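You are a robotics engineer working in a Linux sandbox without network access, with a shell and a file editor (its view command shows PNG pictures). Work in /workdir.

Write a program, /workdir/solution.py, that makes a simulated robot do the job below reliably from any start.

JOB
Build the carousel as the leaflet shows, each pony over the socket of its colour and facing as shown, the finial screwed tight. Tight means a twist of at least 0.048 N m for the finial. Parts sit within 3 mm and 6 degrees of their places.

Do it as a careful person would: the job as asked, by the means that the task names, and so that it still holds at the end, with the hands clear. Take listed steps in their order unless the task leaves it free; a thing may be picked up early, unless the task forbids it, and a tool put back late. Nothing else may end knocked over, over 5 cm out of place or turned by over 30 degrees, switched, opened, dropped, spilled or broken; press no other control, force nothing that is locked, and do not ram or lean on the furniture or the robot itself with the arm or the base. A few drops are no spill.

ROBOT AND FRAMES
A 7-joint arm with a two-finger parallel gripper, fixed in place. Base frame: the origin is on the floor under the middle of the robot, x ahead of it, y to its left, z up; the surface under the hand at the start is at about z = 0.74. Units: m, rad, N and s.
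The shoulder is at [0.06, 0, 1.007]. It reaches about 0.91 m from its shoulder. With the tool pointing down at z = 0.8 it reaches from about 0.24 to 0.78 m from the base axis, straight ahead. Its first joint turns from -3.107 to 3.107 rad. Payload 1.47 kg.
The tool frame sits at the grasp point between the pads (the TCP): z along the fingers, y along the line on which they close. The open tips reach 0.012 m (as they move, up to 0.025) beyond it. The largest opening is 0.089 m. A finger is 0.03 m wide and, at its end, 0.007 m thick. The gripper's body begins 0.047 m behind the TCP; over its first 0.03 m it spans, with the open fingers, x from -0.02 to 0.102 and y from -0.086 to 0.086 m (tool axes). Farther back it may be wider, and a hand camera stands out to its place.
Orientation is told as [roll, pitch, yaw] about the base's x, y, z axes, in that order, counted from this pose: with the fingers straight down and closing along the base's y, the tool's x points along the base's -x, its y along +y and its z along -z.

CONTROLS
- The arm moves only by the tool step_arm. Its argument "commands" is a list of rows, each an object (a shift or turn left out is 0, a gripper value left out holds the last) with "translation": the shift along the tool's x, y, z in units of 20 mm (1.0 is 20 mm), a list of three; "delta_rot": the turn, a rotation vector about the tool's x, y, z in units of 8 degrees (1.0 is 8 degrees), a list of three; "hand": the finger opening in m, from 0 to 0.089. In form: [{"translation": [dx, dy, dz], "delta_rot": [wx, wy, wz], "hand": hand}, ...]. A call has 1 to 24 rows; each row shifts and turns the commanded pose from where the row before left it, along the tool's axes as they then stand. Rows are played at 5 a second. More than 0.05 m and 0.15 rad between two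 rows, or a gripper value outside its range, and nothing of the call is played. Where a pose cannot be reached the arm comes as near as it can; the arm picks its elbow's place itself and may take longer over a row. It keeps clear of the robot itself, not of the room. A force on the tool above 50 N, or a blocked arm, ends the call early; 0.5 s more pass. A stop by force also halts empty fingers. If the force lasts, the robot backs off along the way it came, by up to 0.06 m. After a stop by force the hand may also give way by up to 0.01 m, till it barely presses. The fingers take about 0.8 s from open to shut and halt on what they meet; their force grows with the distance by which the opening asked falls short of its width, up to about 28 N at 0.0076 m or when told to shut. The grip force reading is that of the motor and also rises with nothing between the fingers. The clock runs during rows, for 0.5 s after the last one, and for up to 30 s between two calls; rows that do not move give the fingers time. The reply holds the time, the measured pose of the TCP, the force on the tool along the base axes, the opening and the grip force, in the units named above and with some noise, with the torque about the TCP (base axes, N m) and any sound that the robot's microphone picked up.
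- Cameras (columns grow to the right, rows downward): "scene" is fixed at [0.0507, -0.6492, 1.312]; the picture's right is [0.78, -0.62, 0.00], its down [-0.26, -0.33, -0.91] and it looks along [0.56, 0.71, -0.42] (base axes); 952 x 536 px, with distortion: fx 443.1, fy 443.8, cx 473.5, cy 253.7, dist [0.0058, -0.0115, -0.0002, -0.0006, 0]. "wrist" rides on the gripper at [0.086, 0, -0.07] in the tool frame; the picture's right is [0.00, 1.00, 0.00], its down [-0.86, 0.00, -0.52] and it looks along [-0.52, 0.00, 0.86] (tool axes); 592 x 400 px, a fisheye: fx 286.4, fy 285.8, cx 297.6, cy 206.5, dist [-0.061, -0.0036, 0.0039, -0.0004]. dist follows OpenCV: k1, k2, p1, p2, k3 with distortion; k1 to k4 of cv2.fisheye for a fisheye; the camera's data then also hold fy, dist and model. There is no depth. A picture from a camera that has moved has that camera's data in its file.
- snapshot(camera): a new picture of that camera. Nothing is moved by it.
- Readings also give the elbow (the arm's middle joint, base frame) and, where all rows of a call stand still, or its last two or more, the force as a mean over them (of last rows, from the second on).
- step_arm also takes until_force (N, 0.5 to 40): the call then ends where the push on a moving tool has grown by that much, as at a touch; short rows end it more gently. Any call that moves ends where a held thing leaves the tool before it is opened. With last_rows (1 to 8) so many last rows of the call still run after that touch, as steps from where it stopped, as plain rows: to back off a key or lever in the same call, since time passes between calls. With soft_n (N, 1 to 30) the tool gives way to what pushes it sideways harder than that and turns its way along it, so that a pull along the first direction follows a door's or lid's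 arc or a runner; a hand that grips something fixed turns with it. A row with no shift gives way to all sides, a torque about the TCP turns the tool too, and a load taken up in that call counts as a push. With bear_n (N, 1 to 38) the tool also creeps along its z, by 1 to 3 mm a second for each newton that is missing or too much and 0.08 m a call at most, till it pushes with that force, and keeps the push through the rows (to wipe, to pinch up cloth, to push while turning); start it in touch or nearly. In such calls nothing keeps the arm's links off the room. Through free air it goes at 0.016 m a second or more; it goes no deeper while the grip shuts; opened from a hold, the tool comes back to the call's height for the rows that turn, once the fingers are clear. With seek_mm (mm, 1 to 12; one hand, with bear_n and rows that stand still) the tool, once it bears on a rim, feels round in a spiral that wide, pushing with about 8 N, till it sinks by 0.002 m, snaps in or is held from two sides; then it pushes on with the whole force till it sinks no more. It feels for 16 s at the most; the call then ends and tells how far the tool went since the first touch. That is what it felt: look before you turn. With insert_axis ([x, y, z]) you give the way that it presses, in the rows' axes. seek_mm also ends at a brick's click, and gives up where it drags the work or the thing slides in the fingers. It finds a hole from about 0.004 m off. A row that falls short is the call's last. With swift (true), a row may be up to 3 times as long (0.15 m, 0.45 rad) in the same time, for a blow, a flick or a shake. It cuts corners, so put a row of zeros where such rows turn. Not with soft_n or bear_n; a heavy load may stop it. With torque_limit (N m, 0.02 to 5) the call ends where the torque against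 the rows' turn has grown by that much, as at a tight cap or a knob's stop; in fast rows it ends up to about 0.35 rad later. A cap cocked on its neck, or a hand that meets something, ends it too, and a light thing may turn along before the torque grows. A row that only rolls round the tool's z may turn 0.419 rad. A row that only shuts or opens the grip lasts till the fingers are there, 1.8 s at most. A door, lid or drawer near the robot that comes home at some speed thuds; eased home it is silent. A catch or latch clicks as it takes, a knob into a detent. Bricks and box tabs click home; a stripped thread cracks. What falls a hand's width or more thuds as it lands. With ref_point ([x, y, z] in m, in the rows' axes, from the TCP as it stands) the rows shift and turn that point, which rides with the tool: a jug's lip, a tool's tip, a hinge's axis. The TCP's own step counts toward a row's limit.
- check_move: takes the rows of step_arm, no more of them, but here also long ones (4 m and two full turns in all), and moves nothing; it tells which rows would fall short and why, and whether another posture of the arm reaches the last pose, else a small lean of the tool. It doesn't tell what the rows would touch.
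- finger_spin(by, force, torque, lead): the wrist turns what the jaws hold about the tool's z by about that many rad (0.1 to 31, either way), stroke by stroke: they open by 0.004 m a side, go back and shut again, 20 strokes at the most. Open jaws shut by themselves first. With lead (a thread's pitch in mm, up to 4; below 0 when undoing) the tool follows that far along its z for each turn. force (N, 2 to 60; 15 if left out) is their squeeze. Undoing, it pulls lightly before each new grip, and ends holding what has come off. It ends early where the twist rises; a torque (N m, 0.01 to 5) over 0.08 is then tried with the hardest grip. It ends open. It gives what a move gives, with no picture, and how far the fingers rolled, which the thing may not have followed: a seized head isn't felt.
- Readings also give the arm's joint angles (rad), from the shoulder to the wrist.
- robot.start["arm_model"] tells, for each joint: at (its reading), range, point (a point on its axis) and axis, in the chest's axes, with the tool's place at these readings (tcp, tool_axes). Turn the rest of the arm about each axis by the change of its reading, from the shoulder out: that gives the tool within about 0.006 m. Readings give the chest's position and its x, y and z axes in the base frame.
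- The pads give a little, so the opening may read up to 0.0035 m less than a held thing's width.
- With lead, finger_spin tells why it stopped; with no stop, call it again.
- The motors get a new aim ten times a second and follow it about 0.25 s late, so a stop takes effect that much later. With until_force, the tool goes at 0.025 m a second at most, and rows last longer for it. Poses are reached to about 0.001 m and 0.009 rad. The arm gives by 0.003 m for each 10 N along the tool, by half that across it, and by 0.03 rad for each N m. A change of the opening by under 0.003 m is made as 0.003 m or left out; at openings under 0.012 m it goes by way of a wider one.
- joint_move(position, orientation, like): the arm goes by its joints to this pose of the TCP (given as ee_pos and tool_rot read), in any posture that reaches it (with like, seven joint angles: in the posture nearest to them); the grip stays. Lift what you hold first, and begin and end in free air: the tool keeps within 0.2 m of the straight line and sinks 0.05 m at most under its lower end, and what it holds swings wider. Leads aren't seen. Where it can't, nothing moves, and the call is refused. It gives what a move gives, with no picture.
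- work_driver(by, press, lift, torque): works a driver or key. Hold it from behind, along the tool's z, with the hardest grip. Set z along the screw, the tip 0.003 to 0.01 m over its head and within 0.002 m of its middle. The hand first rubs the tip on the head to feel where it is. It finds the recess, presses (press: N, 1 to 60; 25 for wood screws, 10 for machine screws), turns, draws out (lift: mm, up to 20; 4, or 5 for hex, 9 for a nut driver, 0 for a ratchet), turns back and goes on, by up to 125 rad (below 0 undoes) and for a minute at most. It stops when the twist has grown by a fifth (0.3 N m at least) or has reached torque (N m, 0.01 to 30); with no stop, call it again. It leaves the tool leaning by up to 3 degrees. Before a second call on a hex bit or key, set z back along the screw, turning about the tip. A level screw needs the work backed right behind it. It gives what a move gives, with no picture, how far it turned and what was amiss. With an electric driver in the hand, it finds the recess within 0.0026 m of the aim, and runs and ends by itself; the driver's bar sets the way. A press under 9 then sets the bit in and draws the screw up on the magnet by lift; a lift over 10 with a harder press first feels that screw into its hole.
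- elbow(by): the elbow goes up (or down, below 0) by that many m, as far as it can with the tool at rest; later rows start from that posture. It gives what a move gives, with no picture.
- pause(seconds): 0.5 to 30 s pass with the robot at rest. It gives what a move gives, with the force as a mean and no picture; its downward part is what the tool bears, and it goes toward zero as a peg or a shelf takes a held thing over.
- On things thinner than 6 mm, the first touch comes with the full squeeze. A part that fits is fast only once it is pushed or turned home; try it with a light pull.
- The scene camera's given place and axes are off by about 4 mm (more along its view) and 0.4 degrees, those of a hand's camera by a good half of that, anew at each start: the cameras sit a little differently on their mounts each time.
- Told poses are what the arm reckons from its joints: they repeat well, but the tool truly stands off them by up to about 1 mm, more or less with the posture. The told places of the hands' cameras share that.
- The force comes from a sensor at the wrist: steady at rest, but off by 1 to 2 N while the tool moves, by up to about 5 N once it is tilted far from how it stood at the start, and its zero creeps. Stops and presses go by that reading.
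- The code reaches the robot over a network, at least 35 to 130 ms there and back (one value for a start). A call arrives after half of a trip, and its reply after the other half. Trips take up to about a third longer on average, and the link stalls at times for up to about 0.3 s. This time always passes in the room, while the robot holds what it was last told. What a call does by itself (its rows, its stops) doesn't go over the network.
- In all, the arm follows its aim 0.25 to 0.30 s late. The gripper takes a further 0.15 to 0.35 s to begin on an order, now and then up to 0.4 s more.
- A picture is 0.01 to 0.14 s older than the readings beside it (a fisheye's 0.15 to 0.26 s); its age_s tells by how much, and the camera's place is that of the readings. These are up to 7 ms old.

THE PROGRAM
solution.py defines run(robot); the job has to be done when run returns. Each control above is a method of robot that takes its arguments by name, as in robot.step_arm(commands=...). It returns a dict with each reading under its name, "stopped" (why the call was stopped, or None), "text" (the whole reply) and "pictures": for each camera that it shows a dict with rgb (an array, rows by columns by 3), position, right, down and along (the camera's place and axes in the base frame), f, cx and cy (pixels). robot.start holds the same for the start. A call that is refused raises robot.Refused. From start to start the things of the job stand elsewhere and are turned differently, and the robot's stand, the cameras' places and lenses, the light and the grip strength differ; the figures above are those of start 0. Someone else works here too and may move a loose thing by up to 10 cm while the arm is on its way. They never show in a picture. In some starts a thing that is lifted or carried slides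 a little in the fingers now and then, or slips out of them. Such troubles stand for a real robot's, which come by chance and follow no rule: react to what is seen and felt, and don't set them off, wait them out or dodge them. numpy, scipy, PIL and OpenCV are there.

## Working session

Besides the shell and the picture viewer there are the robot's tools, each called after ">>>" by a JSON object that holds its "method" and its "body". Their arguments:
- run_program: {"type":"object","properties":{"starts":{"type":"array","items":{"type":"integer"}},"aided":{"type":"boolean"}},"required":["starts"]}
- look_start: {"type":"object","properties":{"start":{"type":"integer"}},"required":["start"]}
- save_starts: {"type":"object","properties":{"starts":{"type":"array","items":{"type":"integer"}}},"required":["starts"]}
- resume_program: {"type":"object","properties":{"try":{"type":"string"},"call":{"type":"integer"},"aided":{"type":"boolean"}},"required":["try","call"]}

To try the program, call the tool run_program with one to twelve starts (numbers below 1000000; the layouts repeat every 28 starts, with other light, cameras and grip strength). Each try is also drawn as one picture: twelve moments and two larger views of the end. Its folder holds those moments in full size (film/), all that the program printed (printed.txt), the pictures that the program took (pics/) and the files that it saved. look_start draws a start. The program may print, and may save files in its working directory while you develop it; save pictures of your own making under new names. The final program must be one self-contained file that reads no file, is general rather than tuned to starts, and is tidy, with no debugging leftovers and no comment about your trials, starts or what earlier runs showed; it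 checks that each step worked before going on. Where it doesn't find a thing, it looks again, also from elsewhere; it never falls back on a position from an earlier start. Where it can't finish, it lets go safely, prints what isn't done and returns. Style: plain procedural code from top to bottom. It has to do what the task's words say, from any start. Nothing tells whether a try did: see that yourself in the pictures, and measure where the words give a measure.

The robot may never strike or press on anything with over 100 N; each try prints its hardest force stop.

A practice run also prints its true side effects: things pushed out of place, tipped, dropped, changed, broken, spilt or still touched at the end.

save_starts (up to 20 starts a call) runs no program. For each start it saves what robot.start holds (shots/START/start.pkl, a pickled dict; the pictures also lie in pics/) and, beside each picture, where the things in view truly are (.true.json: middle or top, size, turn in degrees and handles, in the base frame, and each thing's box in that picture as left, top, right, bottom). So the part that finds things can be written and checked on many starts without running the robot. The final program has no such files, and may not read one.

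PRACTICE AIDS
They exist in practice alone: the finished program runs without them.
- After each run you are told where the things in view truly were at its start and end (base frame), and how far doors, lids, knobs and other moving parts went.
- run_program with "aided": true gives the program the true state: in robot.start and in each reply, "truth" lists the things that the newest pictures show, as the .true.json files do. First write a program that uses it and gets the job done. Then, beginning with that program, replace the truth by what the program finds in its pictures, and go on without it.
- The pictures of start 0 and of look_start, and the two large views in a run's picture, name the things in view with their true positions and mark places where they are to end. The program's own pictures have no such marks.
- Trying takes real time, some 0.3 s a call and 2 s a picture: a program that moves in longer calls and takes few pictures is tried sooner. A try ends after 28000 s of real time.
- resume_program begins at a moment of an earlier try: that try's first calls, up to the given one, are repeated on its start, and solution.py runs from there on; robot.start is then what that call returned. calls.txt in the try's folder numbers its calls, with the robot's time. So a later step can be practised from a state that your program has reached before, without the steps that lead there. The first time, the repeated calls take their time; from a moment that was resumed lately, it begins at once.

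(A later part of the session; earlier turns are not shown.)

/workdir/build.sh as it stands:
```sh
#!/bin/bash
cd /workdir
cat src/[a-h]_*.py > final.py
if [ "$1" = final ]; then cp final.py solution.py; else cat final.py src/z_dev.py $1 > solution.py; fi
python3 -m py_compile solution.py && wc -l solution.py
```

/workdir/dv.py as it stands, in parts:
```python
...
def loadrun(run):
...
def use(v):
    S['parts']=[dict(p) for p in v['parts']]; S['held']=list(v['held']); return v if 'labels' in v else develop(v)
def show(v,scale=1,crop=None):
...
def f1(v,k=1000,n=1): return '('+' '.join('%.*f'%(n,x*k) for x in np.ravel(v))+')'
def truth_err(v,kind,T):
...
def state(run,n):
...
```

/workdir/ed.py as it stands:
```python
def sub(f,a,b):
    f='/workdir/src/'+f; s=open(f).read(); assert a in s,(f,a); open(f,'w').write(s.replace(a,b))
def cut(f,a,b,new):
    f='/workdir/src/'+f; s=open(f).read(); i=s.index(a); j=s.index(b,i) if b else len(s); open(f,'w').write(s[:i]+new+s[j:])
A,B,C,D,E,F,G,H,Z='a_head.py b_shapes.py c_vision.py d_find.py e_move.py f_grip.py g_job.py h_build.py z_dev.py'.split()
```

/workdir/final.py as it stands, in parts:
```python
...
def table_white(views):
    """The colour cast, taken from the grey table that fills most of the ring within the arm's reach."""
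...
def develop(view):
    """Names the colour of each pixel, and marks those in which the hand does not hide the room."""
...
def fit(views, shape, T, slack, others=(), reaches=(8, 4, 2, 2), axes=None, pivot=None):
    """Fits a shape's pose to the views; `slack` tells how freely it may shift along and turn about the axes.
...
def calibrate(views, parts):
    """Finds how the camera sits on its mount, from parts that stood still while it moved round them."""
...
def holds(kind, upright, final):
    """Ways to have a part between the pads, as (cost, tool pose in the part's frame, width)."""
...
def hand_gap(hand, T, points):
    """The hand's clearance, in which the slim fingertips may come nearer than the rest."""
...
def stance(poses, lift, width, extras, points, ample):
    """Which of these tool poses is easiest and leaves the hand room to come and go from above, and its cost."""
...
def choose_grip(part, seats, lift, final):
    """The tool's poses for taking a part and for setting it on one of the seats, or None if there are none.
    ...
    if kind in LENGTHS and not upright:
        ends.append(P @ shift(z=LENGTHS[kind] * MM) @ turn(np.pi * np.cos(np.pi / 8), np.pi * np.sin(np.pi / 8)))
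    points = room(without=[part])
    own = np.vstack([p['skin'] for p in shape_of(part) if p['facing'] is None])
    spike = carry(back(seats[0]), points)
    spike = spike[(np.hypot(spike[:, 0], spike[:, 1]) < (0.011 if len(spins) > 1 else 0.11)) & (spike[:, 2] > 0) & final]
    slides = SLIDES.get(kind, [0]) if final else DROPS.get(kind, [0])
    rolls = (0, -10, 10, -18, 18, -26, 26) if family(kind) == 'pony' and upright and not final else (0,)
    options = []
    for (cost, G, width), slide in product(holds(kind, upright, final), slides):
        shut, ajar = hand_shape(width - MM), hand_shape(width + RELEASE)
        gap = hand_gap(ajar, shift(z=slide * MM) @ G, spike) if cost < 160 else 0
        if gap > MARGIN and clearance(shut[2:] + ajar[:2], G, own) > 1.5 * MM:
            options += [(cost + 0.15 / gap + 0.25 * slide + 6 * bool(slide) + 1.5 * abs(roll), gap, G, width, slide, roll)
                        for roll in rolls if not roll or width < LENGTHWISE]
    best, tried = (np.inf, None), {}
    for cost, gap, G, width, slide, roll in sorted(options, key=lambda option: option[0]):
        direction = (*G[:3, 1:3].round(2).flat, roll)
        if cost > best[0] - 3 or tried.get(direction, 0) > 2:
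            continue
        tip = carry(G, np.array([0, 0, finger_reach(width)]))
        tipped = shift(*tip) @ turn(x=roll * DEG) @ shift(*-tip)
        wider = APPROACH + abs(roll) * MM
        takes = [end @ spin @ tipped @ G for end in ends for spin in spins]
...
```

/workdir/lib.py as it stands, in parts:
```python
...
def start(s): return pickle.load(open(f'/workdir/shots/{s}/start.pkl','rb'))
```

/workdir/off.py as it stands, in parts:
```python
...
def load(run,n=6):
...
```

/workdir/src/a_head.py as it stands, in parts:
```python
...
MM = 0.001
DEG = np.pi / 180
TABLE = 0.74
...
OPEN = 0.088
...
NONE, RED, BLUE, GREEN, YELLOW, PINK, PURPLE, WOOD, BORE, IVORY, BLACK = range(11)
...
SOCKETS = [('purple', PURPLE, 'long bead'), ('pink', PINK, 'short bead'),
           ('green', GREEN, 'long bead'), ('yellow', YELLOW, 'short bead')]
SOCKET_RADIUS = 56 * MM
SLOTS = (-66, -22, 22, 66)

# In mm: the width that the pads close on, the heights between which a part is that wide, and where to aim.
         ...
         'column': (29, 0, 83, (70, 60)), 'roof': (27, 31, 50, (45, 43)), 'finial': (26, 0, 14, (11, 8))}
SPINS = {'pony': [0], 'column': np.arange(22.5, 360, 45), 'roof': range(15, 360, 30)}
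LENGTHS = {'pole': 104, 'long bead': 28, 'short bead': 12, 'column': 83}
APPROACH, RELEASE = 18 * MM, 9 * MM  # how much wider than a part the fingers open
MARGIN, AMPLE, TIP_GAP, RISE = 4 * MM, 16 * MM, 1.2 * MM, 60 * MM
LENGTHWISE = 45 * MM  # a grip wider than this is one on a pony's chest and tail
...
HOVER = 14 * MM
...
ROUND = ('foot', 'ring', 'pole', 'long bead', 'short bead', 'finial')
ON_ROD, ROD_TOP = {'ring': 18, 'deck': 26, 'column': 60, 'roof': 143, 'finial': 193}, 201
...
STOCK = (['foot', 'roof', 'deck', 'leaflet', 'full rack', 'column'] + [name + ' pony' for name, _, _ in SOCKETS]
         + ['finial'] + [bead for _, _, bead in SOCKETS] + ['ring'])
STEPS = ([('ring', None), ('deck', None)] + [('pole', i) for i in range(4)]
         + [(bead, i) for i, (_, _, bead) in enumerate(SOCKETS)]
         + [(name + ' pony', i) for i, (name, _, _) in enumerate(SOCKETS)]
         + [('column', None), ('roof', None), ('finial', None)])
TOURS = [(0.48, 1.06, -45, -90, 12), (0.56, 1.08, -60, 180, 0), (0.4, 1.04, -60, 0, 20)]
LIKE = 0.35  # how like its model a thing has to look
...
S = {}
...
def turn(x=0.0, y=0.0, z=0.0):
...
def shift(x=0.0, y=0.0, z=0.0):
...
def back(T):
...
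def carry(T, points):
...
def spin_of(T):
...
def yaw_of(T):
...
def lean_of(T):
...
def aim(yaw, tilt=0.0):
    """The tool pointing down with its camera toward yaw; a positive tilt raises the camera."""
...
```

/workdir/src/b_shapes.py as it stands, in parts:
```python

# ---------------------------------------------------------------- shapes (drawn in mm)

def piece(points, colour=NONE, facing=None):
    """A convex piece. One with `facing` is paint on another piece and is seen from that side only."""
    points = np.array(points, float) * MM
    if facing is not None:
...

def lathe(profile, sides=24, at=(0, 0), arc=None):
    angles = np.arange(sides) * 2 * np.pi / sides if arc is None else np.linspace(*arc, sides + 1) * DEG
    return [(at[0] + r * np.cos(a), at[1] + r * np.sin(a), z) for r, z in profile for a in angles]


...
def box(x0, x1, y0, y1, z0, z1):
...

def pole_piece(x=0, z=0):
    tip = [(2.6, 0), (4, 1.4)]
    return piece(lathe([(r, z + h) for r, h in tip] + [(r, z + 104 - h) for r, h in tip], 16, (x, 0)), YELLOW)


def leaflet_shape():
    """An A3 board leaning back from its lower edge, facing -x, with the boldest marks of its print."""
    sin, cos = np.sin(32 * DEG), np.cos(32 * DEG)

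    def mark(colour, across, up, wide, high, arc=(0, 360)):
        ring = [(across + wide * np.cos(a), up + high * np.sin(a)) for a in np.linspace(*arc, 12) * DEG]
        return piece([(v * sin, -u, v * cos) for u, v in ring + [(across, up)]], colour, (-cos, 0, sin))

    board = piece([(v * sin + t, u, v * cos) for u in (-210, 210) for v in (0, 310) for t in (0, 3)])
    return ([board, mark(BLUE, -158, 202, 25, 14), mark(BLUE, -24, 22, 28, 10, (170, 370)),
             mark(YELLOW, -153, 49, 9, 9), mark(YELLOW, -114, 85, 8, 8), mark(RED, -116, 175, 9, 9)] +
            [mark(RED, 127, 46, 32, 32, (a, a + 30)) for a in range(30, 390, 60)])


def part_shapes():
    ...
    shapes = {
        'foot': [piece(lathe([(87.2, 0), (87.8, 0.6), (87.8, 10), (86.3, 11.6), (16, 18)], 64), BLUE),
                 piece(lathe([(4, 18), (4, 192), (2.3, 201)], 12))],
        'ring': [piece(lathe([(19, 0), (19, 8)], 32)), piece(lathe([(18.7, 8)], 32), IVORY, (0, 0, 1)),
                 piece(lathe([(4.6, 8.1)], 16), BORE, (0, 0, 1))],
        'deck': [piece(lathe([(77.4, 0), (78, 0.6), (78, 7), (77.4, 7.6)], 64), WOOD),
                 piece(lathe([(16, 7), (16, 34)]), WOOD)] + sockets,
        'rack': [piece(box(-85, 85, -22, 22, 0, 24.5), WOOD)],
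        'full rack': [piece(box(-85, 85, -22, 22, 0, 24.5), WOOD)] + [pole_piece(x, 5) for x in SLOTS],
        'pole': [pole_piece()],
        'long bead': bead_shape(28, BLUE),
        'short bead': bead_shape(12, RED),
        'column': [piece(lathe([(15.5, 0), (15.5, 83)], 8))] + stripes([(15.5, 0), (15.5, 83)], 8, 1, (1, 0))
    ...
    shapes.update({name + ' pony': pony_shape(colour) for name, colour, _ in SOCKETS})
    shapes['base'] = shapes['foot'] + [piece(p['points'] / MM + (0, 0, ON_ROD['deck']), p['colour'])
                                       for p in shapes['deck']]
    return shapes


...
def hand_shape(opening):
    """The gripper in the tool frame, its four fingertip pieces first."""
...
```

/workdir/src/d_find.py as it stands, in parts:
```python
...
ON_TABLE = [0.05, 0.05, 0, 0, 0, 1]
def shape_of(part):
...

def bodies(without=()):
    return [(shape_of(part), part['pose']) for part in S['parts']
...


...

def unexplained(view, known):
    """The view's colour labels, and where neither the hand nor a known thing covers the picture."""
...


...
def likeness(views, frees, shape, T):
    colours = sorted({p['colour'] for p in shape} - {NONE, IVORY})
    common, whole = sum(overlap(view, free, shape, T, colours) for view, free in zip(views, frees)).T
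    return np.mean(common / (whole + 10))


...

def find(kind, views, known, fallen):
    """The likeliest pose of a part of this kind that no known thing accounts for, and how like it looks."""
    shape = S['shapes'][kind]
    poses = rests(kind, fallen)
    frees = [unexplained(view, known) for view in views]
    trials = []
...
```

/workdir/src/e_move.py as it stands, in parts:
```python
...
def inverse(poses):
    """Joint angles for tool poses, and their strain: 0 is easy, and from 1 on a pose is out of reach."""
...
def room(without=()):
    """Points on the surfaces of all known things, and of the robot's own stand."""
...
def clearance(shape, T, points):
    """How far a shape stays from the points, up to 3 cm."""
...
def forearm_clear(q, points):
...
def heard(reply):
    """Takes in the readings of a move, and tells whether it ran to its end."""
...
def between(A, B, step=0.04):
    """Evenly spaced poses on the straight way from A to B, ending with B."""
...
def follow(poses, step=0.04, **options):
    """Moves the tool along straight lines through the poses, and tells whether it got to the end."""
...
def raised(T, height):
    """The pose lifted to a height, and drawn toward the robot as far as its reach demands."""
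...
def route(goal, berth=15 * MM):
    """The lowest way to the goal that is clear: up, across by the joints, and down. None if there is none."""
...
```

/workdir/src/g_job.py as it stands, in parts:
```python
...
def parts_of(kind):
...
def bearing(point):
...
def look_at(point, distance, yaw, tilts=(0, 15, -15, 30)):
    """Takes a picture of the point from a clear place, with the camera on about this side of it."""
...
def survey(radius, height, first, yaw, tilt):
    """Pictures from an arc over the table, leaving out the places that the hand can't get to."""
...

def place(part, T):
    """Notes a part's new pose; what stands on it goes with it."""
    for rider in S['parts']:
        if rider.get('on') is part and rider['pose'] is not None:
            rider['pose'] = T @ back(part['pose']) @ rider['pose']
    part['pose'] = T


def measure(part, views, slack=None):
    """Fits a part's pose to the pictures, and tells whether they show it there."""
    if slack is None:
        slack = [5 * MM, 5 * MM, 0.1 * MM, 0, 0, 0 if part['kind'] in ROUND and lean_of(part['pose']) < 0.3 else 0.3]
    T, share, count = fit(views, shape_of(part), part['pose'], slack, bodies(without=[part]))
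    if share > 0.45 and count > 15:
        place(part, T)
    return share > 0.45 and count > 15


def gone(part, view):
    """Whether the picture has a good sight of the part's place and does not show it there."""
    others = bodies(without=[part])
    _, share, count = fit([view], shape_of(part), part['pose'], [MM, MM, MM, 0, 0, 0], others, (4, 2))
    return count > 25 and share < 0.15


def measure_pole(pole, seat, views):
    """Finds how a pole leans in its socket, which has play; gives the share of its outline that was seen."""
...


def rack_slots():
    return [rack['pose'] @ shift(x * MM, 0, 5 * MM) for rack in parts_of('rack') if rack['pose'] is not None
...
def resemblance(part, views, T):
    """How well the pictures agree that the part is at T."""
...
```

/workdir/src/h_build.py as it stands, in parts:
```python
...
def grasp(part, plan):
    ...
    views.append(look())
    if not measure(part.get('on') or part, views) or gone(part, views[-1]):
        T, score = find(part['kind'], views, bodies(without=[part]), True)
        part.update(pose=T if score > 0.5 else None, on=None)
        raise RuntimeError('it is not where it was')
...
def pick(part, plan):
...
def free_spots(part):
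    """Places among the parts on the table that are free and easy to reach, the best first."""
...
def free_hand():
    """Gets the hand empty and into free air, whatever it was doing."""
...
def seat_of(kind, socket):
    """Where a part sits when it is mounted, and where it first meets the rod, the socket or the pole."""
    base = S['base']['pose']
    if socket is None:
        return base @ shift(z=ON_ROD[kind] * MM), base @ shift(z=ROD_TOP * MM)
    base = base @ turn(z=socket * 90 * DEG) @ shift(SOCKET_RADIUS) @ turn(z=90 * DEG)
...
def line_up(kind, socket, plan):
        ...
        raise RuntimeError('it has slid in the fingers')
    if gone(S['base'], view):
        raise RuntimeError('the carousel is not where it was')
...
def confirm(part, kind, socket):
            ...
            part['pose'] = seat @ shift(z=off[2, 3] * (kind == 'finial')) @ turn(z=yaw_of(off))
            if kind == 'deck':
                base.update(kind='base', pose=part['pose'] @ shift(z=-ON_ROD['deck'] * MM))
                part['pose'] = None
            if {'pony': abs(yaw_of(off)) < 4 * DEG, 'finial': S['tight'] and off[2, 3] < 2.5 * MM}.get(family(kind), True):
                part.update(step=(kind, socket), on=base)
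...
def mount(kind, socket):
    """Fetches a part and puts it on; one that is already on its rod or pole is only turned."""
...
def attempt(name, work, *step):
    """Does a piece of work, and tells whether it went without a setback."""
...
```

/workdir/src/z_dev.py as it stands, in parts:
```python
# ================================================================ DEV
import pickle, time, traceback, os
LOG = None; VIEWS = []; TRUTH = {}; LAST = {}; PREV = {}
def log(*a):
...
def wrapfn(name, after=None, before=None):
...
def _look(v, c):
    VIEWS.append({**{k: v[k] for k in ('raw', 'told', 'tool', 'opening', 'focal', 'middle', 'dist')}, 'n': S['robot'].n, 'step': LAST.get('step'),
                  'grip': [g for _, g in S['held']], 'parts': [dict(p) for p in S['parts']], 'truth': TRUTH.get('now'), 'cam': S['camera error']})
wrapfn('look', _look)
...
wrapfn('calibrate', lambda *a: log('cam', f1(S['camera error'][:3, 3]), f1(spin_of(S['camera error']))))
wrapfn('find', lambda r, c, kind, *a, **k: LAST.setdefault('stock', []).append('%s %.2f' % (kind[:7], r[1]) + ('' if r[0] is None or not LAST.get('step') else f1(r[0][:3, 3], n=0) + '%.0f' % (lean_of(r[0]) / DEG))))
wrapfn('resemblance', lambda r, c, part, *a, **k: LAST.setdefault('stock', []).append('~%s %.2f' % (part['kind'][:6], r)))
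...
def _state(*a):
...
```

View /workdir/v/a.png

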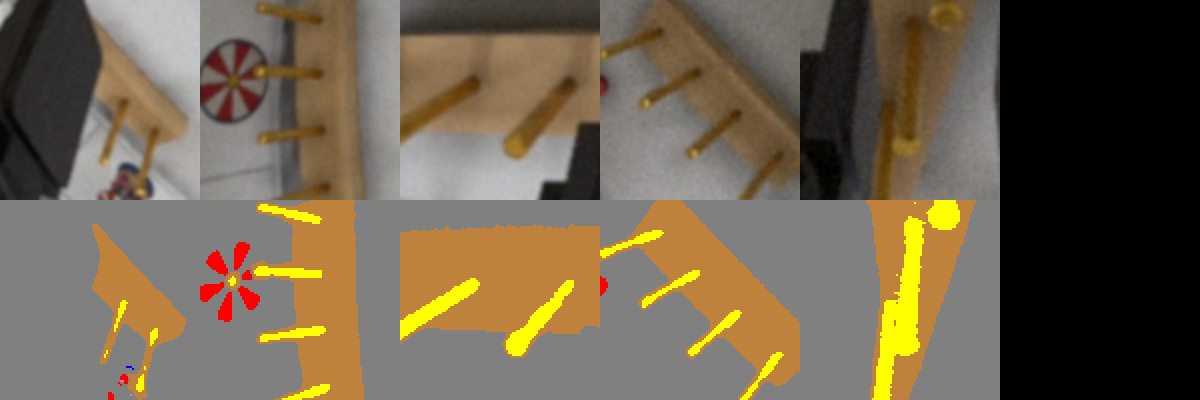

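```bash
cd /workdir && cat > e2.py <<'E'
from ed import *
sub(B,"def lathe(",'''def moved(shape, T):
    """A copy of a shape, drawn at the pose T."""
    return [{**p, 'points': carry(T, p['points']), 'skin': carry(T, p['skin']), 'centre': carry(T, p['centre']),
             'planes': p['planes'] @ back(T), 'facing': None if p['facing'] is None else T[:3, :3] @ p['facing']}
            for p in shape]


def lathe(''')
cut(B,"def pole_piece","def leaflet_shape","")
sub(B,"""        'full rack': [piece(box(-85, 85, -22, 22, 0, 24.5), WOOD)] + [pole_piece(x, 5) for x in SLOTS],
        'pole': [pole_piece()],
""","""        'pole': [piece(lathe([(2.6, 0), (4, 1.4), (4, 102.6), (2.6, 104)], 16), YELLOW)],
""")
cut(B,"    shapes['base'] =","    return shapes","""    shapes['base'] = shapes['foot'] + moved(shapes['deck'], shift(z=ON_ROD['deck'] * MM))
""")
cut(D,"def bodies(","def unexplained",'''def riders(part):
    return [other for other in S['parts'] if other.get('on') is part and other['pose'] is not None]


def whole(part):
    """The shape of a part together with all that stands on it."""
    return sum((moved(shape_of(rider), back(part['pose']) @ rider['pose']) for rider in riders(part)), shape_of(part))


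def bodies(without=()):
    return [(shape_of(part), part['pose']) for part in S['parts']
            if part['pose'] is not None and not any(part is other for other in without)]


def rests(kind, fallen):
    """The poses in which a part can lie on the table, at as many yaws as it takes to tell them apart."""
    yaws = {'leaflet': range(0, 360, 10), 'rack': range(0, 360, 10), 'column': (0, 30, 60), 'roof': (0, 15, 30, 45)}
    poses = [turn(z=a * DEG) for a in yaws.get(kind, [0] if kind in ROUND else range(0, 360, 15))]
    if fallen and kind.endswith('pony'):
        poses += [T @ turn(x=side * 90 * DEG) for T in poses for side in (-1, 1)]
    elif fallen and (kind in LENGTHS or kind == 'finial'):
        rolls = (22.5, 67.5) if kind == 'column' else (0,)
        lying = [turn(z=a * DEG) @ turn(y=90 * DEG) @ turn(z=roll * DEG) for roll in rolls
                 for a in range(0, 360 if kind == 'finial' else 180, 10 if kind == 'pole' else 15)]
        poses = lying if kind == 'pole' else poses + lying
    points = np.vstack([p['points'] for p in S['shapes'][kind]])
    return [shift(z=TABLE - carry(T, points)[:, 2].min()) @ T for T in poses]


''')
sub(D,"common, whole = sum","common, either = sum"); sub(D,"common / (whole + 10)","common / (either + 10)")
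sub(D,'''def find(kind, views, known, fallen):
    """The likeliest pose of a part of this kind that no known thing accounts for, and how like it looks."""
    shape = S['shapes'][kind]
''','''def find(part, views, fallen):
    """The likeliest pose of the part that no other known thing accounts for, and how like it looks there."""
    kind, shape, known = part['kind'], whole(part), bodies(without=[part] + riders(part))
''')
cut(G,"def place(part, T)","def measure_pole",'''def place(part, T):
    """Notes a part's new pose; what stands on it goes with it."""
    for rider in riders(part):
        rider['pose'] = T @ back(part['pose']) @ rider['pose']
    part['pose'] = T


def measure(part, views, slack=None):
    """Fits a part's pose to the pictures, and tells whether they show it there."""
    if slack is None:
        slack = [5 * MM, 5 * MM, 0.1 * MM, 0, 0, 0 if part['kind'] in ROUND and lean_of(part['pose']) < 0.3 else 0.3]
    shape, group = (whole(part), riders(part)) if part['kind'] == 'rack' else (shape_of(part), [])
    T, share, count = fit(views, shape, part['pose'], slack, bodies(without=[part] + group))
    if share > 0.45 and count > 15:
        place(part, T)
    return share > 0.45 and count > 15


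def shown(part, views, T):
    """The share of the part's outline at T that the pictures confirm; 0.3 if they have no good sight of it."""
    _, share, count = fit(views, shape_of(part), T, [MM, MM, MM, 0, 0, 0], bodies(without=[part]), (4, 2))
    return share if count > 25 else 0.3


''')
cut(G,"def rack_slots",None,'''def resemblance(part, views):
    """How well the pictures agree that the part is where it is thought to be."""
    shape, known = whole(part), bodies(without=[part] + riders(part))
    T, share, _ = fit(views, shape, part['pose'], ON_TABLE, known, (4, 2))
    return np.sqrt(likeness(views, [unexplained(view, known) for view in views], shape, T) * share)


def locate(part, views, fallen):
    """Looks for a part whose place isn't known; for a pole, the rack's empty slots are tried first."""
    rack = parts_of('rack')[0]
    for T in [rack['pose'] @ shift(x * MM, 0, SLOT_FLOOR * MM) for x in SLOTS if part['kind'] == 'pole']:
        if not any(np.allclose(T, pole['pose'], atol=MM) for pole in riders(rack)) and shown(part, views, T) > 0.4:
            part.update(pose=T, on=rack)
            return
    T, score = find(part, views, fallen)
    part.update(pose=T if score > LIKE else None, on=None)


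def search(views, fallen):
    """Finds the things whose places aren't known, and looks again from elsewhere while one is missing."""
    for tour in TOURS[1:] + [None]:
        for part in S['parts']:
            if part['pose'] is None and 'step' not in part:
                locate(part, views, fallen)
        if tour is None or all(part['pose'] is not None or 'step' in part for part in S['parts']):
            return
        views = views + survey(*tour)


def take_stock():
    """Finds all things, and how the camera sits on the hand."""
    follow([raised(S['aim'], TOURS[0][1])])
    S['parts'] = [{'kind': kind, 'pose': None} for kind in STOCK]
    views = survey(*TOURS[0])
    S['white'] = table_white(views)
    views = [develop(view) for view in views]
    search(views, False)
    foot, deck, roof, rack = (parts_of(kind)[0] for kind in ('foot', 'deck', 'roof', 'full rack'))
    if any(part['pose'] is None for part in (foot, deck, roof, rack)):
        raise RuntimeError('not all parts are to be seen')
    S['base'] = foot
    S['ground'] = ConvexHull([T[:2, 3] for _, T in bodies()]).equations
    close = [[look_at(part['pose'][:3, 3], distance, bearing(part['pose'][:3, 3]) + yaw * DEG) for yaw in yaws]
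             for part, distance, yaws in ((deck, 0.2, (130, 0, -130)), (foot, 0.3, (-135, -45, 45, 135)))]
    calibrate(views + close[0] + close[1], [foot, deck, roof])
    for part in S['parts']:
        if part['pose'] is not None:
            measure(part, views)
    if not (measure(deck, close[0]) and measure(foot, close[1])):
        raise RuntimeError('things have moved')
    rack['kind'] = 'rack'
    S['parts'] += [{'kind': 'pole', 'pose': rack['pose'] @ T, 'on': rack} for T in SLOTS]


def restock():
    """Looks over the whole table anew, for what has fallen or has been moved."""
    views = survey(*TOURS[0])
    for part in S['parts']:
        if part['pose'] is not None and not part.get('on') and part['kind'] != 'leaflet':
            measure(part, views)
            like = resemblance(part, views)
            if part is S['base'] or part['kind'] == 'rack':
                T, score = find(part, views, False)
                if score > max(like + 0.05, LIKE):
                    place(part, T)
            elif like < LIKE:
                part['pose'] = None
    search(views, True)
''')
sub(G,"""    rack = parts_of('rack')[0]
    for T in [rack['pose'] @ shift(x * MM, 0, SLOT_FLOOR * MM) for x in SLOTS if part['kind'] == 'pole']:
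        if not any(""","""    for rack, slot in product(parts_of('rack'), SLOTS if part['kind'] == 'pole' else ()):
        T = rack['pose'] @ slot
        if not any(""")
sub(G,"'pose': rack['pose'] @ T, 'on': rack} for T in SLOTS]","'pose': rack['pose'] @ slot, 'on': rack} for slot in SLOTS]")
sub(A,"SLOTS = (-66, -22, 22, 66)\n","")
sub(B,"# ---------------------------------------------------------------- shapes (drawn in mm)\n","# ---------------------------------------------------------------- shapes (drawn in mm)\n\nSLOTS = [shift(x * MM, 0, 5 * MM) for x in (-66, -22, 22, 66)]\n\n") if 'shapes (drawn' in open('/workdir/src/'+B).read() else sub(A,"# ---------------------------------------------------------------- shapes (drawn in mm)\n","# ---------------------------------------------------------------- shapes (drawn in mm)\n\nSLOTS = [shift(x * MM, 0, 5 * MM) for x in (-66, -22, 22, 66)]\n\n")
sub(B,"    return shapes\n","    shapes['full rack'] = sum((moved(shapes['pole'], slot) for slot in SLOTS), shapes['rack'])\n    return shapes\n")
sub(D,"yaws = {'leaflet': range(0, 360, 10), 'rack': range(0, 360, 10), 'column': (0, 30, 60), 'roof': (0, 15, 30, 45)}",
 "yaws = {'leaflet': range(0, 360, 10), 'rack': range(0, 360, 10), 'full rack': range(0, 180, 10),\n            'column': (0, 30, 60), 'roof': (0, 15, 30, 45)}")
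sub(H,"""or gone(part, views[-1]):
        T, score = find(part['kind'], views, bodies(without=[part]), True)
""","""or shown(part, views[-1:], part['pose']) < 0.15:
        T, score = find(part, views, True)
""")
sub(H,"if gone(S['base'], view):","if shown(S['base'], [view], S['base']['pose']) < 0.15:")
sub(Z,"wrapfn('find', lambda r, c, kind, *a, **k: LAST.setdefault('stock', []).append('%s %.2f' % (kind[:7], r[1])","wrapfn('find', lambda r, c, part, *a, **k: LAST.setdefault('stock', []).append('%s %.2f' % (part['kind'][:7], r[1])")
sub(Z,"'parts': [dict(p) for p in S['parts']]","'parts': copy.deepcopy(S['parts'])"); sub(Z,"import pickle, time,","import copy, pickle, time,")
E
python3 e2.py && sed -i "s/S\['parts'\]=\[dict(p) for p in v\['parts'\]\]/S['parts']=__import__('copy').deepcopy(v['parts'])/" dv.py && cat > t15.py <<'E'
exec(open('dv.py').read())
def link():
    for p in S['parts']:
        if 'step' in p: p['on']=S['base']
import glob,re
for run in ('013_start0','013_start2','013_start9','012_start2','012_start16'):
  V=loadrun(run)
  for n in [int(m) for m in re.findall(r'#(\d+) search ~',open(f'runs/{run}/log.txt').read())][:3]:
    ns=[m for m in sorted(V) if m<=n][-6:]
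    if not os.path.exists(f'runs/{run}/state_{n}.pkl'): continue
    state(run,n); link(); views=[develop(V[m]) for m in ns]; b=S['base']; T0=b['pose']; like=resemblance(b,views)
    place(b,shift(0.05,0.06)@T0@turn(z=1)); t0=time.time(); l2=resemblance(b,views); T,s=find(b,views,False)
    print(run,n,len(riders(b)),'like %.2f moved %.2f found %.2f'%(like,l2,s),f1(T[:3,3]-T0[:3,3]),'%.1f'%(yaw_of(back(T0)@T)/DEG),'%.1fs'%(time.time()-t0))
for run in ('013_start3','013_start5','013_start2','013_start9','013_start0','013_start11'):
    V=loadrun(run); ns=sorted(V); S['parts']=[]
    sv=[develop(V[n]) for n in ns[:6]]
    hv=[V[n] for n in ns if V[n]['step'] and V[n]['step'][0]=='pole'][0]; use(hv)
    rack=parts_of('rack')[0]; S['parts']=[p for p in S['parts'] if p['kind']!='pole']; rack['kind']='full rack'
    measure(rack,sv); rack['kind']='rack'; S['parts']+=[{'kind':'pole','pose':rack['pose']@T,'on':rack} for T in SLOTS]
    er=lambda:[f1(truth_err(hv,'pole',p['pose'])[0][:2]) for p in parts_of('pole')]
    print(run,'%.2f'%resemblance(rack,sv),['%.2f'%shown(p,sv,p['pose']) for p in parts_of('pole')],measure(rack,[hv]),er())
E
python3 t15.py
```

```text
013_start0 495 10 like 0.56 moved 0.03 found 0.57 (-0.1 0.1 0.2) 0.1 2.6s
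013_start0 536 10 like 0.56 moved 0.03 found 0.55 (-0.1 0.1 0.2) 0.4 2.7s
013_start0 577 10 like 0.56 moved 0.03 found 0.56 (-0.1 0.1 0.1) 0.3 2.7s
013_start2 568 14 like 0.56 moved 0.02 found 0.27 (0.1 0.0 -0.1) 89.7 4.2s
012_start2 134 0 like 0.89 moved 0.08 found 0.94 (0.0 0.0 -0.0) -14.5 0.2s
012_start2 415 5 like 0.55 moved 0.03 found 0.55 (0.2 -0.1 -0.0) 0.4 1.9s
012_start2 511 5 like 0.53 moved 0.02 found 0.52 (0.2 -0.0 0.0) -0.1 2.0s
012_start16 527 15 like 0.46 moved 0.02 found 0.43 (0.1 0.0 0.0) -62.6 2.8s
012_start16 557 15 like 0.46 moved 0.02 found 0.03 (54.2 -38.2 0.0) -137.4 2.8s
012_start16 587 15 like 0.46 moved 0.02 found 0.03 (54.7 -38.5 0.0) 38.3 2.8s
013_start3 0.69 ['0.63', '0.68', '0.62', '0.56'] True ['(-0.1 1.0)', '(-0.2 0.6)', '(-0.4 1.1)', '(-0.5 0.7)']
013_start5 0.77 ['0.93', '0.90', '0.78', '0.80'] True ['(0.6 -0.3)', '(0.3 -0.5)', '(-0.0 0.4)', '(0.7 0.2)']
013_start2 0.71 ['0.78', '0.88', '0.88', '0.74'] True ['(1.2 -1.1)', '(0.9 -1.7)', '(0.7 -1.4)', '(-0.5 -2.0)']
013_start9 0.79 ['0.89', '0.90', '0.85', '0.78'] True ['(-0.2 -1.1)', '(-0.2 -0.9)', '(-0.2 -0.8)', '(0.7 -0.6)']
013_start0 0.76 ['0.89', '0.71', '0.78', '0.72'] True ['(0.5 -0.2)', '(0.6 -0.5)', '(-0.3 -0.8)', '(-0.1 -0.1)']
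013_start11 0.74 ['0.93', '0.89', '0.82', '0.76'] True ['(0.9 -0.6)', '(0.3 -0.1)', '(-0.3 -0.7)', '(0.1 -1.3)']
```

```bash
cd /workdir && cat > t17.py <<'E'
exec(open('dv.py').read())
import json,re
B=[]
for s in range(28):
    for f in glob.glob(f'/workdir/shots/{s}/pics/*scene*.true.json'):
        d=json.load(open(f)); d=d if isinstance(d,list) else d[[k for k in d if isinstance(d[k],list)][0]]
        c=[t['centre'] for t in d if t['name']=='carousel foot']
        if c: B.append((s,c[0]))
print(' '.join('%d:%.0f/%.0f'%(s,np.hypot(c[0]-.06,c[1])*1000,bearing(c)/DEG) for s,c in B))
n=int(re.search(r'STEP yellow pony 3 #(\d+)',open('runs/013_start11/log.txt').read())[1]); state('013_start11',n)
kind='yellow pony'; part=parts_of(kind)[0]; seat,entry=seat_of(kind,3); lift=entry[2,3]-seat[2,3]+HOVER
print(f1(seat[:3,3]),yaw_of(seat)/DEG,bearing(seat[:3,3])/DEG)
points=room(without=[part]); own=np.vstack([p['skin'] for p in shape_of(part) if p['facing'] is None])
spike=carry(back(seat),points); spike=spike[(np.hypot(spike[:,0],spike[:,1])<0.11)&(spike[:,2]>0)]
R={}
for cost,G,width in holds(kind,True,True):
    shut,ajar=hand_shape(width-MM),hand_shape(width+RELEASE); gap=hand_gap(ajar,G,spike)
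    key=(round(yaw_of(G)/DEG)%360,round(np.arcsin(G[2,0])/DEG))
    if cost<160 and clearance(shut[2:]+ajar[:2],G,own)>1.5*MM and gap>R.get(key,(0,))[0]:
        q,st=inverse([seat@G,shift(z=lift)@seat@G]); R[key]=(gap,cost,st,q[:,6],q[:,4],q[:,5],forearm_clear(q[:1],points))
for k in sorted(R):
    if R[k][0]>2*MM: print(k,'gap %.1f cost %.0f'%(R[k][0]*1000,R[k][1]),*R[k][2:])
E
python3 t17.py
```

```text
0:418/-6 1:478/47 2:463/53 3:529/39 4:414/-7 5:518/44 6:509/49 7:557/40 8:427/3 9:537/45 10:332/-3 11:518/55 12:461/13 13:568/8 14:494/38 15:502/6 16:510/58 17:464/10 18:506/42 19:523/48 20:448/-1 21:409/44 22:364/11 23:433/15 24:453/11 25:402/16 26:529/48 27:446/6
(305.7 451.7 785.6) -118.45105937089353 61.459656525552916
(0, -15) gap 2.3 cost 30 [1.48 1.48] [3.14 3.14] [0. 0.] [0.36 0.65] True
(0, -10) gap 4.5 cost 27 [1.48 1.48] [3.14 3.14] [0. 0.] [0.5  0.77] True
(0, -5) gap 4.8 cost 24 [1.48 1.48] [3.14 3.14] [0. 0.] [0.64 0.9 ] True
(180, 15) gap 2.4 cost 22 [0.97 0.15] [-0. -0.] [0. 0.] [0.36 0.65] True
```

```bash
cd /workdir && cat > t18.py <<'E'
exec(open('dv.py').read())
st=pickle.load(open('shots/0/start.pkl','rb')); print([ (j['range']) for j in st['arm_model']['joints']] if 'joints' in st['arm_model'] else st['arm_model'].keys())
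def build(r,yaw,upto):
    base={'kind':'base','pose':shift(0.06+r,0,TABLE)@turn(z=yaw*DEG)}; S['base']=base; S['parts']=[base]
    for kind,socket in STEPS[2:upto]:
        S['parts'].append({'kind':kind,'pose':seat_of(kind,socket)[0],'step':(kind,socket)})
cache={}
def goalcost(r,yaw,i):
    build(r,yaw,i); kind,socket=STEPS[i]; seat,entry=seat_of(kind,socket); lift=entry[2,3]-seat[2,3]+HOVER
    points=room()
    if i not in cache:
        own=np.vstack([p['skin'] for p in S['shapes'][kind] if p['facing'] is None])
        spike=carry(back(seat),points); spike=spike[(np.hypot(spike[:,0],spike[:,1])<0.11)&(spike[:,2]>0)]
        R={}
        for cost,G,width in holds(kind,True,True):
            shut,ajar=hand_shape(width-MM),hand_shape(width+RELEASE); gap=hand_gap(ajar,G,spike)
            key=(round(yaw_of(G)/DEG)%360,round(np.arcsin(G[2,0])/DEG))
            if cost<160 and gap>MARGIN and clearance(shut[2:]+ajar[:2],G,own)>1.5*MM: R.setdefault(key,[]).append((cost+0.15/gap,gap,G,width))
        cache[i]=sorted([min(v,key=lambda o:o[0]) for v in R.values()],key=lambda o:o[0])
        print(kind,[(round(yaw_of(o[2])/DEG),round(np.arcsin(o[2][2,0])/DEG),round(o[1]*1000,1),f1(o[2][:3,3],n=0)) for o in cache[i]])
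    best=999
    for c,gap,G,width in cache[i]:
        if c<best: best=min(best,c+stance([seat@G],lift,width,(RELEASE,-MM),points,gap)[0])
    return best
for i in range(10,14): goalcost(0.45,0,i)
for r in (0.27,0.33,0.42,0.5,0.57,0.63,0.67):
    print(r,' '.join('%d:%.0f'%(yaw,max(goalcost(r,yaw,i) for i in range(10,14))) for yaw in range(0,360,15)))
E
python3 t18.py
```

```text
dict_keys(['at', 'range', 'point', 'axis', 'slides', 'tcp', 'tool_axes'])
purple pony [(0, -10, np.float64(10.1), '(26 0 49)'), (180, 25, np.float64(7.9), '(29 -0 54)'), (0, -15, np.float64(9.1), '(21 0 49)'), (180, 20, np.float64(7.1), '(28 -0 54)'), (0, -20, np.float64(11.7), '(22 0 54)'), (180, 30, np.float64(6.4), '(18 -0 53)'), (0, -25, np.float64(9.0), '(17 0 54)'), (180, 35, np.float64(6.4), '(31 -0 53)'), (0, -5, np.float64(4.9), '(25 0 49)'), (180, 40, np.float64(6.1), '(32 -0 52)'), (180, 15, np.float64(4.0), '(27 -0 43)'), (0, -30, np.float64(6.7), '(18 0 53)'), (180, 45, np.float64(5.9), '(33 -0 51)'), (180, 50, np.float64(6.0), '(34 -0 50)'), (180, 55, np.float64(6.3), '(35 -0 49)'), (180, 60, np.float64(6.7), '(35 -0 48)'), (0, -35, np.float64(6.4), '(31 0 53)'), (0, -40, np.float64(6.1), '(32 0 52)'), (0, -45, np.float64(5.9), '(33 0 51)'), (180, -20, np.float64(6.1), '(-16 0 48)'), (0, -50, np.float64(6.0), '(34 0 50)'), (180, -15, np.float64(5.0), '(-15 0 49)'), (0, -55, np.float64(6.3), '(35 0 49)'), (0, -60, np.float64(6.7), '(35 0 48)'), (180, -25, np.float64(4.3), '(-5 0 54)'), (0, 30, np.float64(6.4), '(-18 0 53)'), (0, 35, np.float64(5.3), '(-19 0 53)'), (180, -30, np.float64(6.7), '(-18 0 53)'), (180, -35, np.float64(5.3), '(-19 0 53)')]
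pink pony [(0, -5, np.float64(5.1), '(25 0 55)'), (0, -10, np.float64(4.5), '(26 0 55)'), (0, -60, np.float64(5.8), '(35 0 30)'), (180, 60, np.float64(4.1), '(35 -0 48)')]
green pony [(0, -10, np.float64(10.1), '(26 0 49)'), (180, 25, np.float64(7.9), '(29 -0 54)'), (0, -15, np.float64(9.1), '(21 0 49)'), (0, -20, np.float64(11.7), '(22 0 54)'), (180, 20, np.float64(6.3), '(28 -0 48)'), (180, 30, np.float64(6.4), '(18 -0 53)'), (0, -25, np.float64(9.0), '(17 0 54)'), (180, 35, np.float64(6.4), '(31 -0 53)'), (0, -5, np.float64(4.9), '(25 0 49)'), (180, 40, np.float64(6.1), '(32 -0 52)'), (0, -30, np.float64(6.7), '(18 0 53)'), (180, 45, np.float64(5.9), '(33 -0 51)'), (180, 50, np.float64(6.0), '(34 -0 50)'), (180, 55, np.float64(6.3), '(35 -0 49)'), (180, 60, np.float64(6.7), '(35 -0 48)'), (0, -35, np.float64(6.4), '(31 0 53)'), (0, -40, np.float64(6.1), '(32 0 52)'), (0, -45, np.float64(5.9), '(33 0 51)'), (180, -20, np.float64(6.1), '(-16 0 48)'), (0, -50, np.float64(6.0), '(34 0 50)'), (180, -15, np.float64(5.0), '(-15 0 49)'), (0, -55, np.float64(6.3), '(35 0 49)'), (0, -60, np.float64(6.7), '(35 0 48)'), (180, -25, np.float64(4.3), '(-5 0 54)'), (0, 30, np.float64(6.4), '(-18 0 53)'), (0, 35, np.float64(5.3), '(-19 0 53)'), (180, -30, np.float64(6.7), '(-18 0 53)'), (180, -35, np.float64(5.3), '(-19 0 53)')]
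yellow pony [(0, -5, np.float64(4.8), '(25 0 55)'), (0, -10, np.float64(4.5), '(26 0 55)')]
0.27 0:999 15:999 30:999 45:999 60:999 75:102 90:79 105:78 120:77 135:999 150:999 165:999 180:999 195:999 210:999 225:999 240:999 255:999 270:999 285:999 300:999 315:999 330:999 345:999
0.33 0:999 15:999 30:999 45:999 60:999 75:84 90:79 105:77 120:74 135:74 150:77 165:77 180:999 195:999 210:999 225:999 240:999 255:999 270:999 285:77 300:74 315:74 330:77 345:77
0.42 0:999 15:999 30:65 45:60 60:59 75:58 90:74 105:74 120:58 135:58 150:59 165:67 180:999 195:999 210:65 225:60 240:59 255:58 270:74 285:74 300:57 315:58 330:59 345:66
0.5 0:999 15:999 30:64 45:58 60:58 75:57 90:74 105:74 120:58 135:58 150:58 165:68 180:999 195:999 210:65 225:59 240:58 255:58 270:74 285:74 300:57 315:57 330:58 345:68
0.57 0:999 15:999 30:64 45:58 60:58 75:57 90:78 105:74 120:58 135:58 150:59 165:70 180:999 195:999 210:64 225:58 240:58 255:58 270:78 285:74 300:57 315:57 330:58 345:69
0.63 0:999 15:999 30:999 45:999 60:999 75:999 90:80 105:84 120:77 135:76 150:77 165:85 180:999 195:999 210:999 225:999 240:999 255:999 270:80 285:84 300:77 315:76 330:77 345:85
0.67 0:999 15:999 30:999 45:999 60:999 75:999 90:999 105:999 120:86 135:80 150:91 165:999 180:999 195:999 210:999 225:999 240:999 255:999 270:999 285:107 300:81 315:80 330:91 345:999
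```

```bash
cd /workdir && cat > e3.py <<'E'
from ed import *
sub(A,"SPINS = {'pony': [0], ","SPINS = {'pony': [0], 'deck': [0, 180], ")
sub(A,"SOCKET_RADIUS = 56 * MM\n","SOCKET_RADIUS = 56 * MM\nDECK_YAW = 125 * DEG  # from the line to the robot; turned like this, the deck has every socket within the wrist's range\n")
sub(F,"""            options += [(cost + 0.15 / gap + 0.25 * slide + 6 * bool(slide) + 1.5 * abs(roll), gap, G, width, slide, roll)
                        for roll in rolls if not roll or width < LENGTHWISE]
""","""            cost += 0.15 / gap + 0.25 * slide + 6 * bool(slide)
            options += [(cost + 1.5 * abs(roll), gap, side @ G, width, slide, roll)
                        for side, roll in product(sides, rolls) if not roll or width < LENGTHWISE]
""")
sub(F,"    options = []\n","    sides = [turn(z=a * DEG) for a in (range(0, 180, 15) if kind == 'deck' else [0])]\n    options = []\n")
sub(H,"""    if socket is None:
        return base @ shift(z=ON_ROD""","""    if kind == 'deck':
        base = base @ turn(z=bearing(base[:3, 3]) + DECK_YAW - yaw_of(base))
    if socket is None:
        return base @ shift(z=ON_ROD""")
E
python3 e3.py; cat > t19.py <<'E'
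exec(open('dv.py').read())
import json
def truth(s):
    out=[]
    for f in sorted(glob.glob(f'/workdir/shots/{s}/pics/*.true.json')):
        d=json.load(open(f)); d=d if isinstance(d,list) else d[[k for k in d if isinstance(d[k],list)][0]]
        out+=[t for t in d if not any(o['centre']==t['centre'] and o['name']==t['name'] for o in out)]
    return out
if __name__=='__main__':
    print([len(truth(s)) for s in range(28)]); print([(t['name'],t['centre'],t['yaw']) for t in max((truth(s) for s in range(28)),key=len)])
    print(pickle.load(open('shots/0/start.pkl','rb'))['arm_model']['range'])
E
python3 t19.py
```

```text
[16, 16, 16, 16, 16, 16, 16, 16, 16, 16, 16, 16, 16, 16, 16, 16, 16, 16, 16, 16, 16, 16, 16, 16, 16, 16, 16, 16]
[('carousel foot', [0.475, -0.046, 0.84], 177.0), ('bearing ring', [0.643, 0.067, 0.744], 26.0), ('carousel deck', [0.656, 0.293, 0.757], 166.0), ('carousel pole', [0.582, -0.204, 0.797], -97.0), ('short bead', [0.467, -0.373, 0.746], 71.0), ('wooden pony', [0.324, -0.283, 0.768], 97.0), ('carousel pole', [0.577, -0.247, 0.797], -97.0), ('long bead', [0.644, -0.204, 0.754], -9.0), ('wooden pony', [0.616, -0.084, 0.768], -61.0), ('carousel pole', [0.571, -0.291, 0.797], -97.0), ('short bead', [0.395, -0.327, 0.746], 172.0), ('wooden pony', [0.297, -0.126, 0.768], 118.0), ('carousel pole', [0.566, -0.335, 0.797], -97.0), ('long bead', [0.271, -0.273, 0.754], -180.0), ('wooden pony', [0.707, -0.388, 0.768], 44.0), ('striped column', [0.512, 0.252, 0.781], -144.0)]
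[[-3.05433, 3.05433], [-2.02458, 2.05949], [-3.05433, 3.05433], [-0.05236, 3.15905], [-3.05433, 3.05433], [-1.65806, 3.10669], [-3.05433, 3.05433]]
```

```bash
cd /workdir && cat > t20.py <<'E'
exec(open('dv.py').read())
from t19 import truth
class Refused(Exception): pass
class Fake: Refused=Refused
NOTE=[]
def follow(poses,step=0.04,**o):
    S['aim']=S['tool']=poses[-1]; st=inverse([poses[-1]])[1][0]
    if st>1.3: NOTE.append('strain %.1f %s'%(st,LAST))
    return True
def settle(T): return True
def look(): return {'clear':None}
def measure(*a,**k): return True
def shown(*a): return 1
def check_hold(v): return 0
def measure_pole(pole,seat,views): pole['pose']=seat; return 1
def set_fingers(o): S['opening']=o if o else W[0]-MM
def screw_down(seat): S['held']=[]; follow([shift(z=RISE)@S['aim']])
W=[0]; _grasp=grasp
def grasp(part,plan): W[0]=plan['width']; _grasp(part,plan)
_stage=stage
def stage(part,seat): NOTE.append('st '+part['kind'][:7]); _stage(part,seat)
def confirm(part,kind,socket):
    base=S['base']; side=yaw_of(S['tool']) if socket is None else yaw_of(base['pose'])+socket*90*DEG
    part['pose']=seat_of(kind,socket)[0]
    look_at(carry(part['pose'],shape_of(part)[0]['centre']),0.22,side,(-10,5,20))
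    if kind=='deck': base.update(kind='base',pose=part['pose']@shift(z=-ON_ROD['deck']*MM)); part['pose']=None
    part.update(step=(kind,socket),on=base); return True
def layout(s):
    P=[]; ponies=[n+' pony' for n,_,_ in SOCKETS]; tr=truth(s)
    for t in tr:
        k={'carousel foot':'foot','bearing ring':'ring','carousel deck':'deck','striped column':'column'}.get(t['name'],t['name'])
        if k=='carousel pole': continue
        if k=='wooden pony': k=ponies.pop()
        c=np.vstack([p['points'] for p in S['shapes'][k]]); c=(c.min(0)+c.max(0))/2
        P.append({'kind':k,'pose':shift(*t['centre'][:2],TABLE)@turn(z=t['yaw']*DEG)@shift(*-c[:2])})
    c=np.array([t['centre'] for t in tr if t['name']=='carousel pole']); d=c[-1]-c[0]
    rack={'kind':'rack','pose':shift(*c.mean(0)[:2],TABLE)@turn(z=np.arctan2(d[1],d[0]))}
    S['parts']=P+[rack]+[{'kind':'pole','pose':rack['pose']@T,'on':rack} for T in SLOTS]; S['base']=P[0]
    S['ground']=ConvexHull([T[:2,3] for _,T in bodies()]).equations
    S.update(robot=Fake,held=[],opening=0.088); S['aim']=S['tool']=shift(0.5,0,1.05)@aim(0)
    for k in ('roof','finial'):
        p={'kind':k,'pose':None}; S['parts'].append(p); sp=free_spots(p)
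        if sp: p['pose']=shift(*sp[0],TABLE)
def play(steps=STEPS):
    global LAST
    for kind,socket in steps:
        LAST=kind
        try: mount(kind,socket)
        except RuntimeError as e: NOTE.append('FAIL %s %s %s'%(kind,socket,e)); break
if __name__=='__main__':
  for s in range(int(sys.argv[1]),28,2):
    layout(s); NOTE.clear(); t0=time.time(); play(); print(s,'%.0fs'%(time.time()-t0),' | '.join(NOTE),flush=True)
E
export OMP_NUM_THREADS=1 OPENBLAS_NUM_THREADS=1; (timeout 570 python3 t20.py 0 > o0.txt 2>&1 & timeout 570 python3 t20.py 1 > o1.txt 2>&1; wait); cat o0.txt o1.txt
```

```text
0 102s st purple  | st pink po
2 90s 
4 96s 
6 81s st pink po | FAIL roof None it is nowhere to be seen
8 95s st pink po
10 97s 
1 98s 
3 83s st yellow  | FAIL roof None it is nowhere to be seen
5 85s st yellow  | FAIL roof None it is nowhere to be seen
7 86s st green p | st yellow  | FAIL roof None it is nowhere to be seen
9 104s st pink po | st yellow 
11 95s st pink po | st yellow  | FAIL roof None it is nowhere to be seen
```

```bash
cd /workdir && sed -i "s/if sp: p\['pose'\]=shift(\*sp\[0\],TABLE)/p['pose']=shift(*(sp[0] if sp else (0.25+0.2*(k=='roof'),-0.45)),TABLE)/" t20.py && export OMP_NUM_THREADS=1 OPENBLAS_NUM_THREADS=1; (timeout 900 python3 t20.py 12 > o0.txt 2>&1 & timeout 900 python3 t20.py 13 > o1.txt 2>&1; wait); cat o0.txt o1.txt
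```

```text
Still running in the background as job /tmp/bash_jobs.1000/0573a09da1e9 (pid 4550).
```

```bash
cd /workdir && cat o0.txt o1.txt; cat runs/013_start2/calls.txt | head -3; ls runs/013_start2
```

```text
12 111s st pink po
14 103s st pink po
16 104s 
18 107s st yellow 
20 71s 
22 57s 
24 65s st pink po
26 63s 
13 110s st purple 
15 111s st pink po
17 107s 
19 106s 
21 73s 
23 65s 
25 64s st yellow 
27 61s st pink po
1 1.2 s step_arm
2 6.6 s step_arm
3 12.0 s step_arm
calls.txt
film
film.png
log.txt
pics
printed.txt
solution.py
state_121.pkl
state_146.pkl
state_177.pkl
state_201.pkl
state_225.pkl
state_260.pkl
state_295.pkl
state_331.pkl
state_364.pkl
state_401.pkl
state_437.pkl
state_475.pkl
state_508.pkl
state_533.pkl
state_542.pkl
state_56.pkl
state_568.pkl
state_593.pkl
state_88.pkl
views.pkl
```

```bash
cd /workdir && cat > x_drop.py <<'E'

RNG = np.random.default_rng()
def drop_on_way(goal, frac):
    way = route(goal, 25 * MM) or route(goal)
    way = [p for a, b in zip([S['aim']] + way, way) for p in between(a, b, 0.02)]
    k = max(1, int(len(way) * frac))
    follow(way[:k])
    moves = [back(A) @ B for A, B in zip(way[k - 1:], way[k:k + 3])] or [np.eye(4)]
    rows = [{'translation': (D[:3, 3] / 0.02).tolist(), 'delta_rot': (spin_of(D) / (8 * DEG)).tolist(), 'hand': min(S['opening'] + 0.012, OPEN)} for D in moves]
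    log('  DROP at', f1((S['aim'] @ S['held'][0][1])[:3, 3], n=0))
    S['held'] = []
    heard(S['robot'].step_arm(commands=rows)); S['aim'] = S['tool']
    raise RuntimeError('dropped on purpose')
E
cat x_drop.py > xa.py; cat >> xa.py <<'E'
def _run(robot):
    S.update({'robot': robot, 'hands': {}, 'held': [], 'parts': [], 'shapes': part_shapes(), 'camera error': np.eye(4), 'tight': False})
    heard(robot.start); S['aim'] = S['tool']; take_stock()
    for kind in ['purple pony', 'pink pony', 'column', 'finial', 'green pony', 'short bead']:
        part = parts_of(kind)[0]; _state(kind, None)
        def sab():
            spots = free_spots(part)
            plan = choose_grip(part, [shift(*spots[0], TABLE) @ turn(z=a * DEG) for a in range(0, 360, 45)], RISE, False)
            pick(part, plan); drop_on_way(shift(z=0.1) @ plan['goal'], 0.8)
        attempt(kind, sab)
        for _ in range(4):
            _state(kind, None)
            attempt(kind, lambda: (free_hand(), restock()))
            if part['pose'] is None or lean_of(part['pose']) < 0.3: break
            attempt(kind, stage, part, shift(0.5, 0, TABLE) @ turn(z=1.5))
E
./build.sh xa.py
```

```text
1507 solution.py
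```

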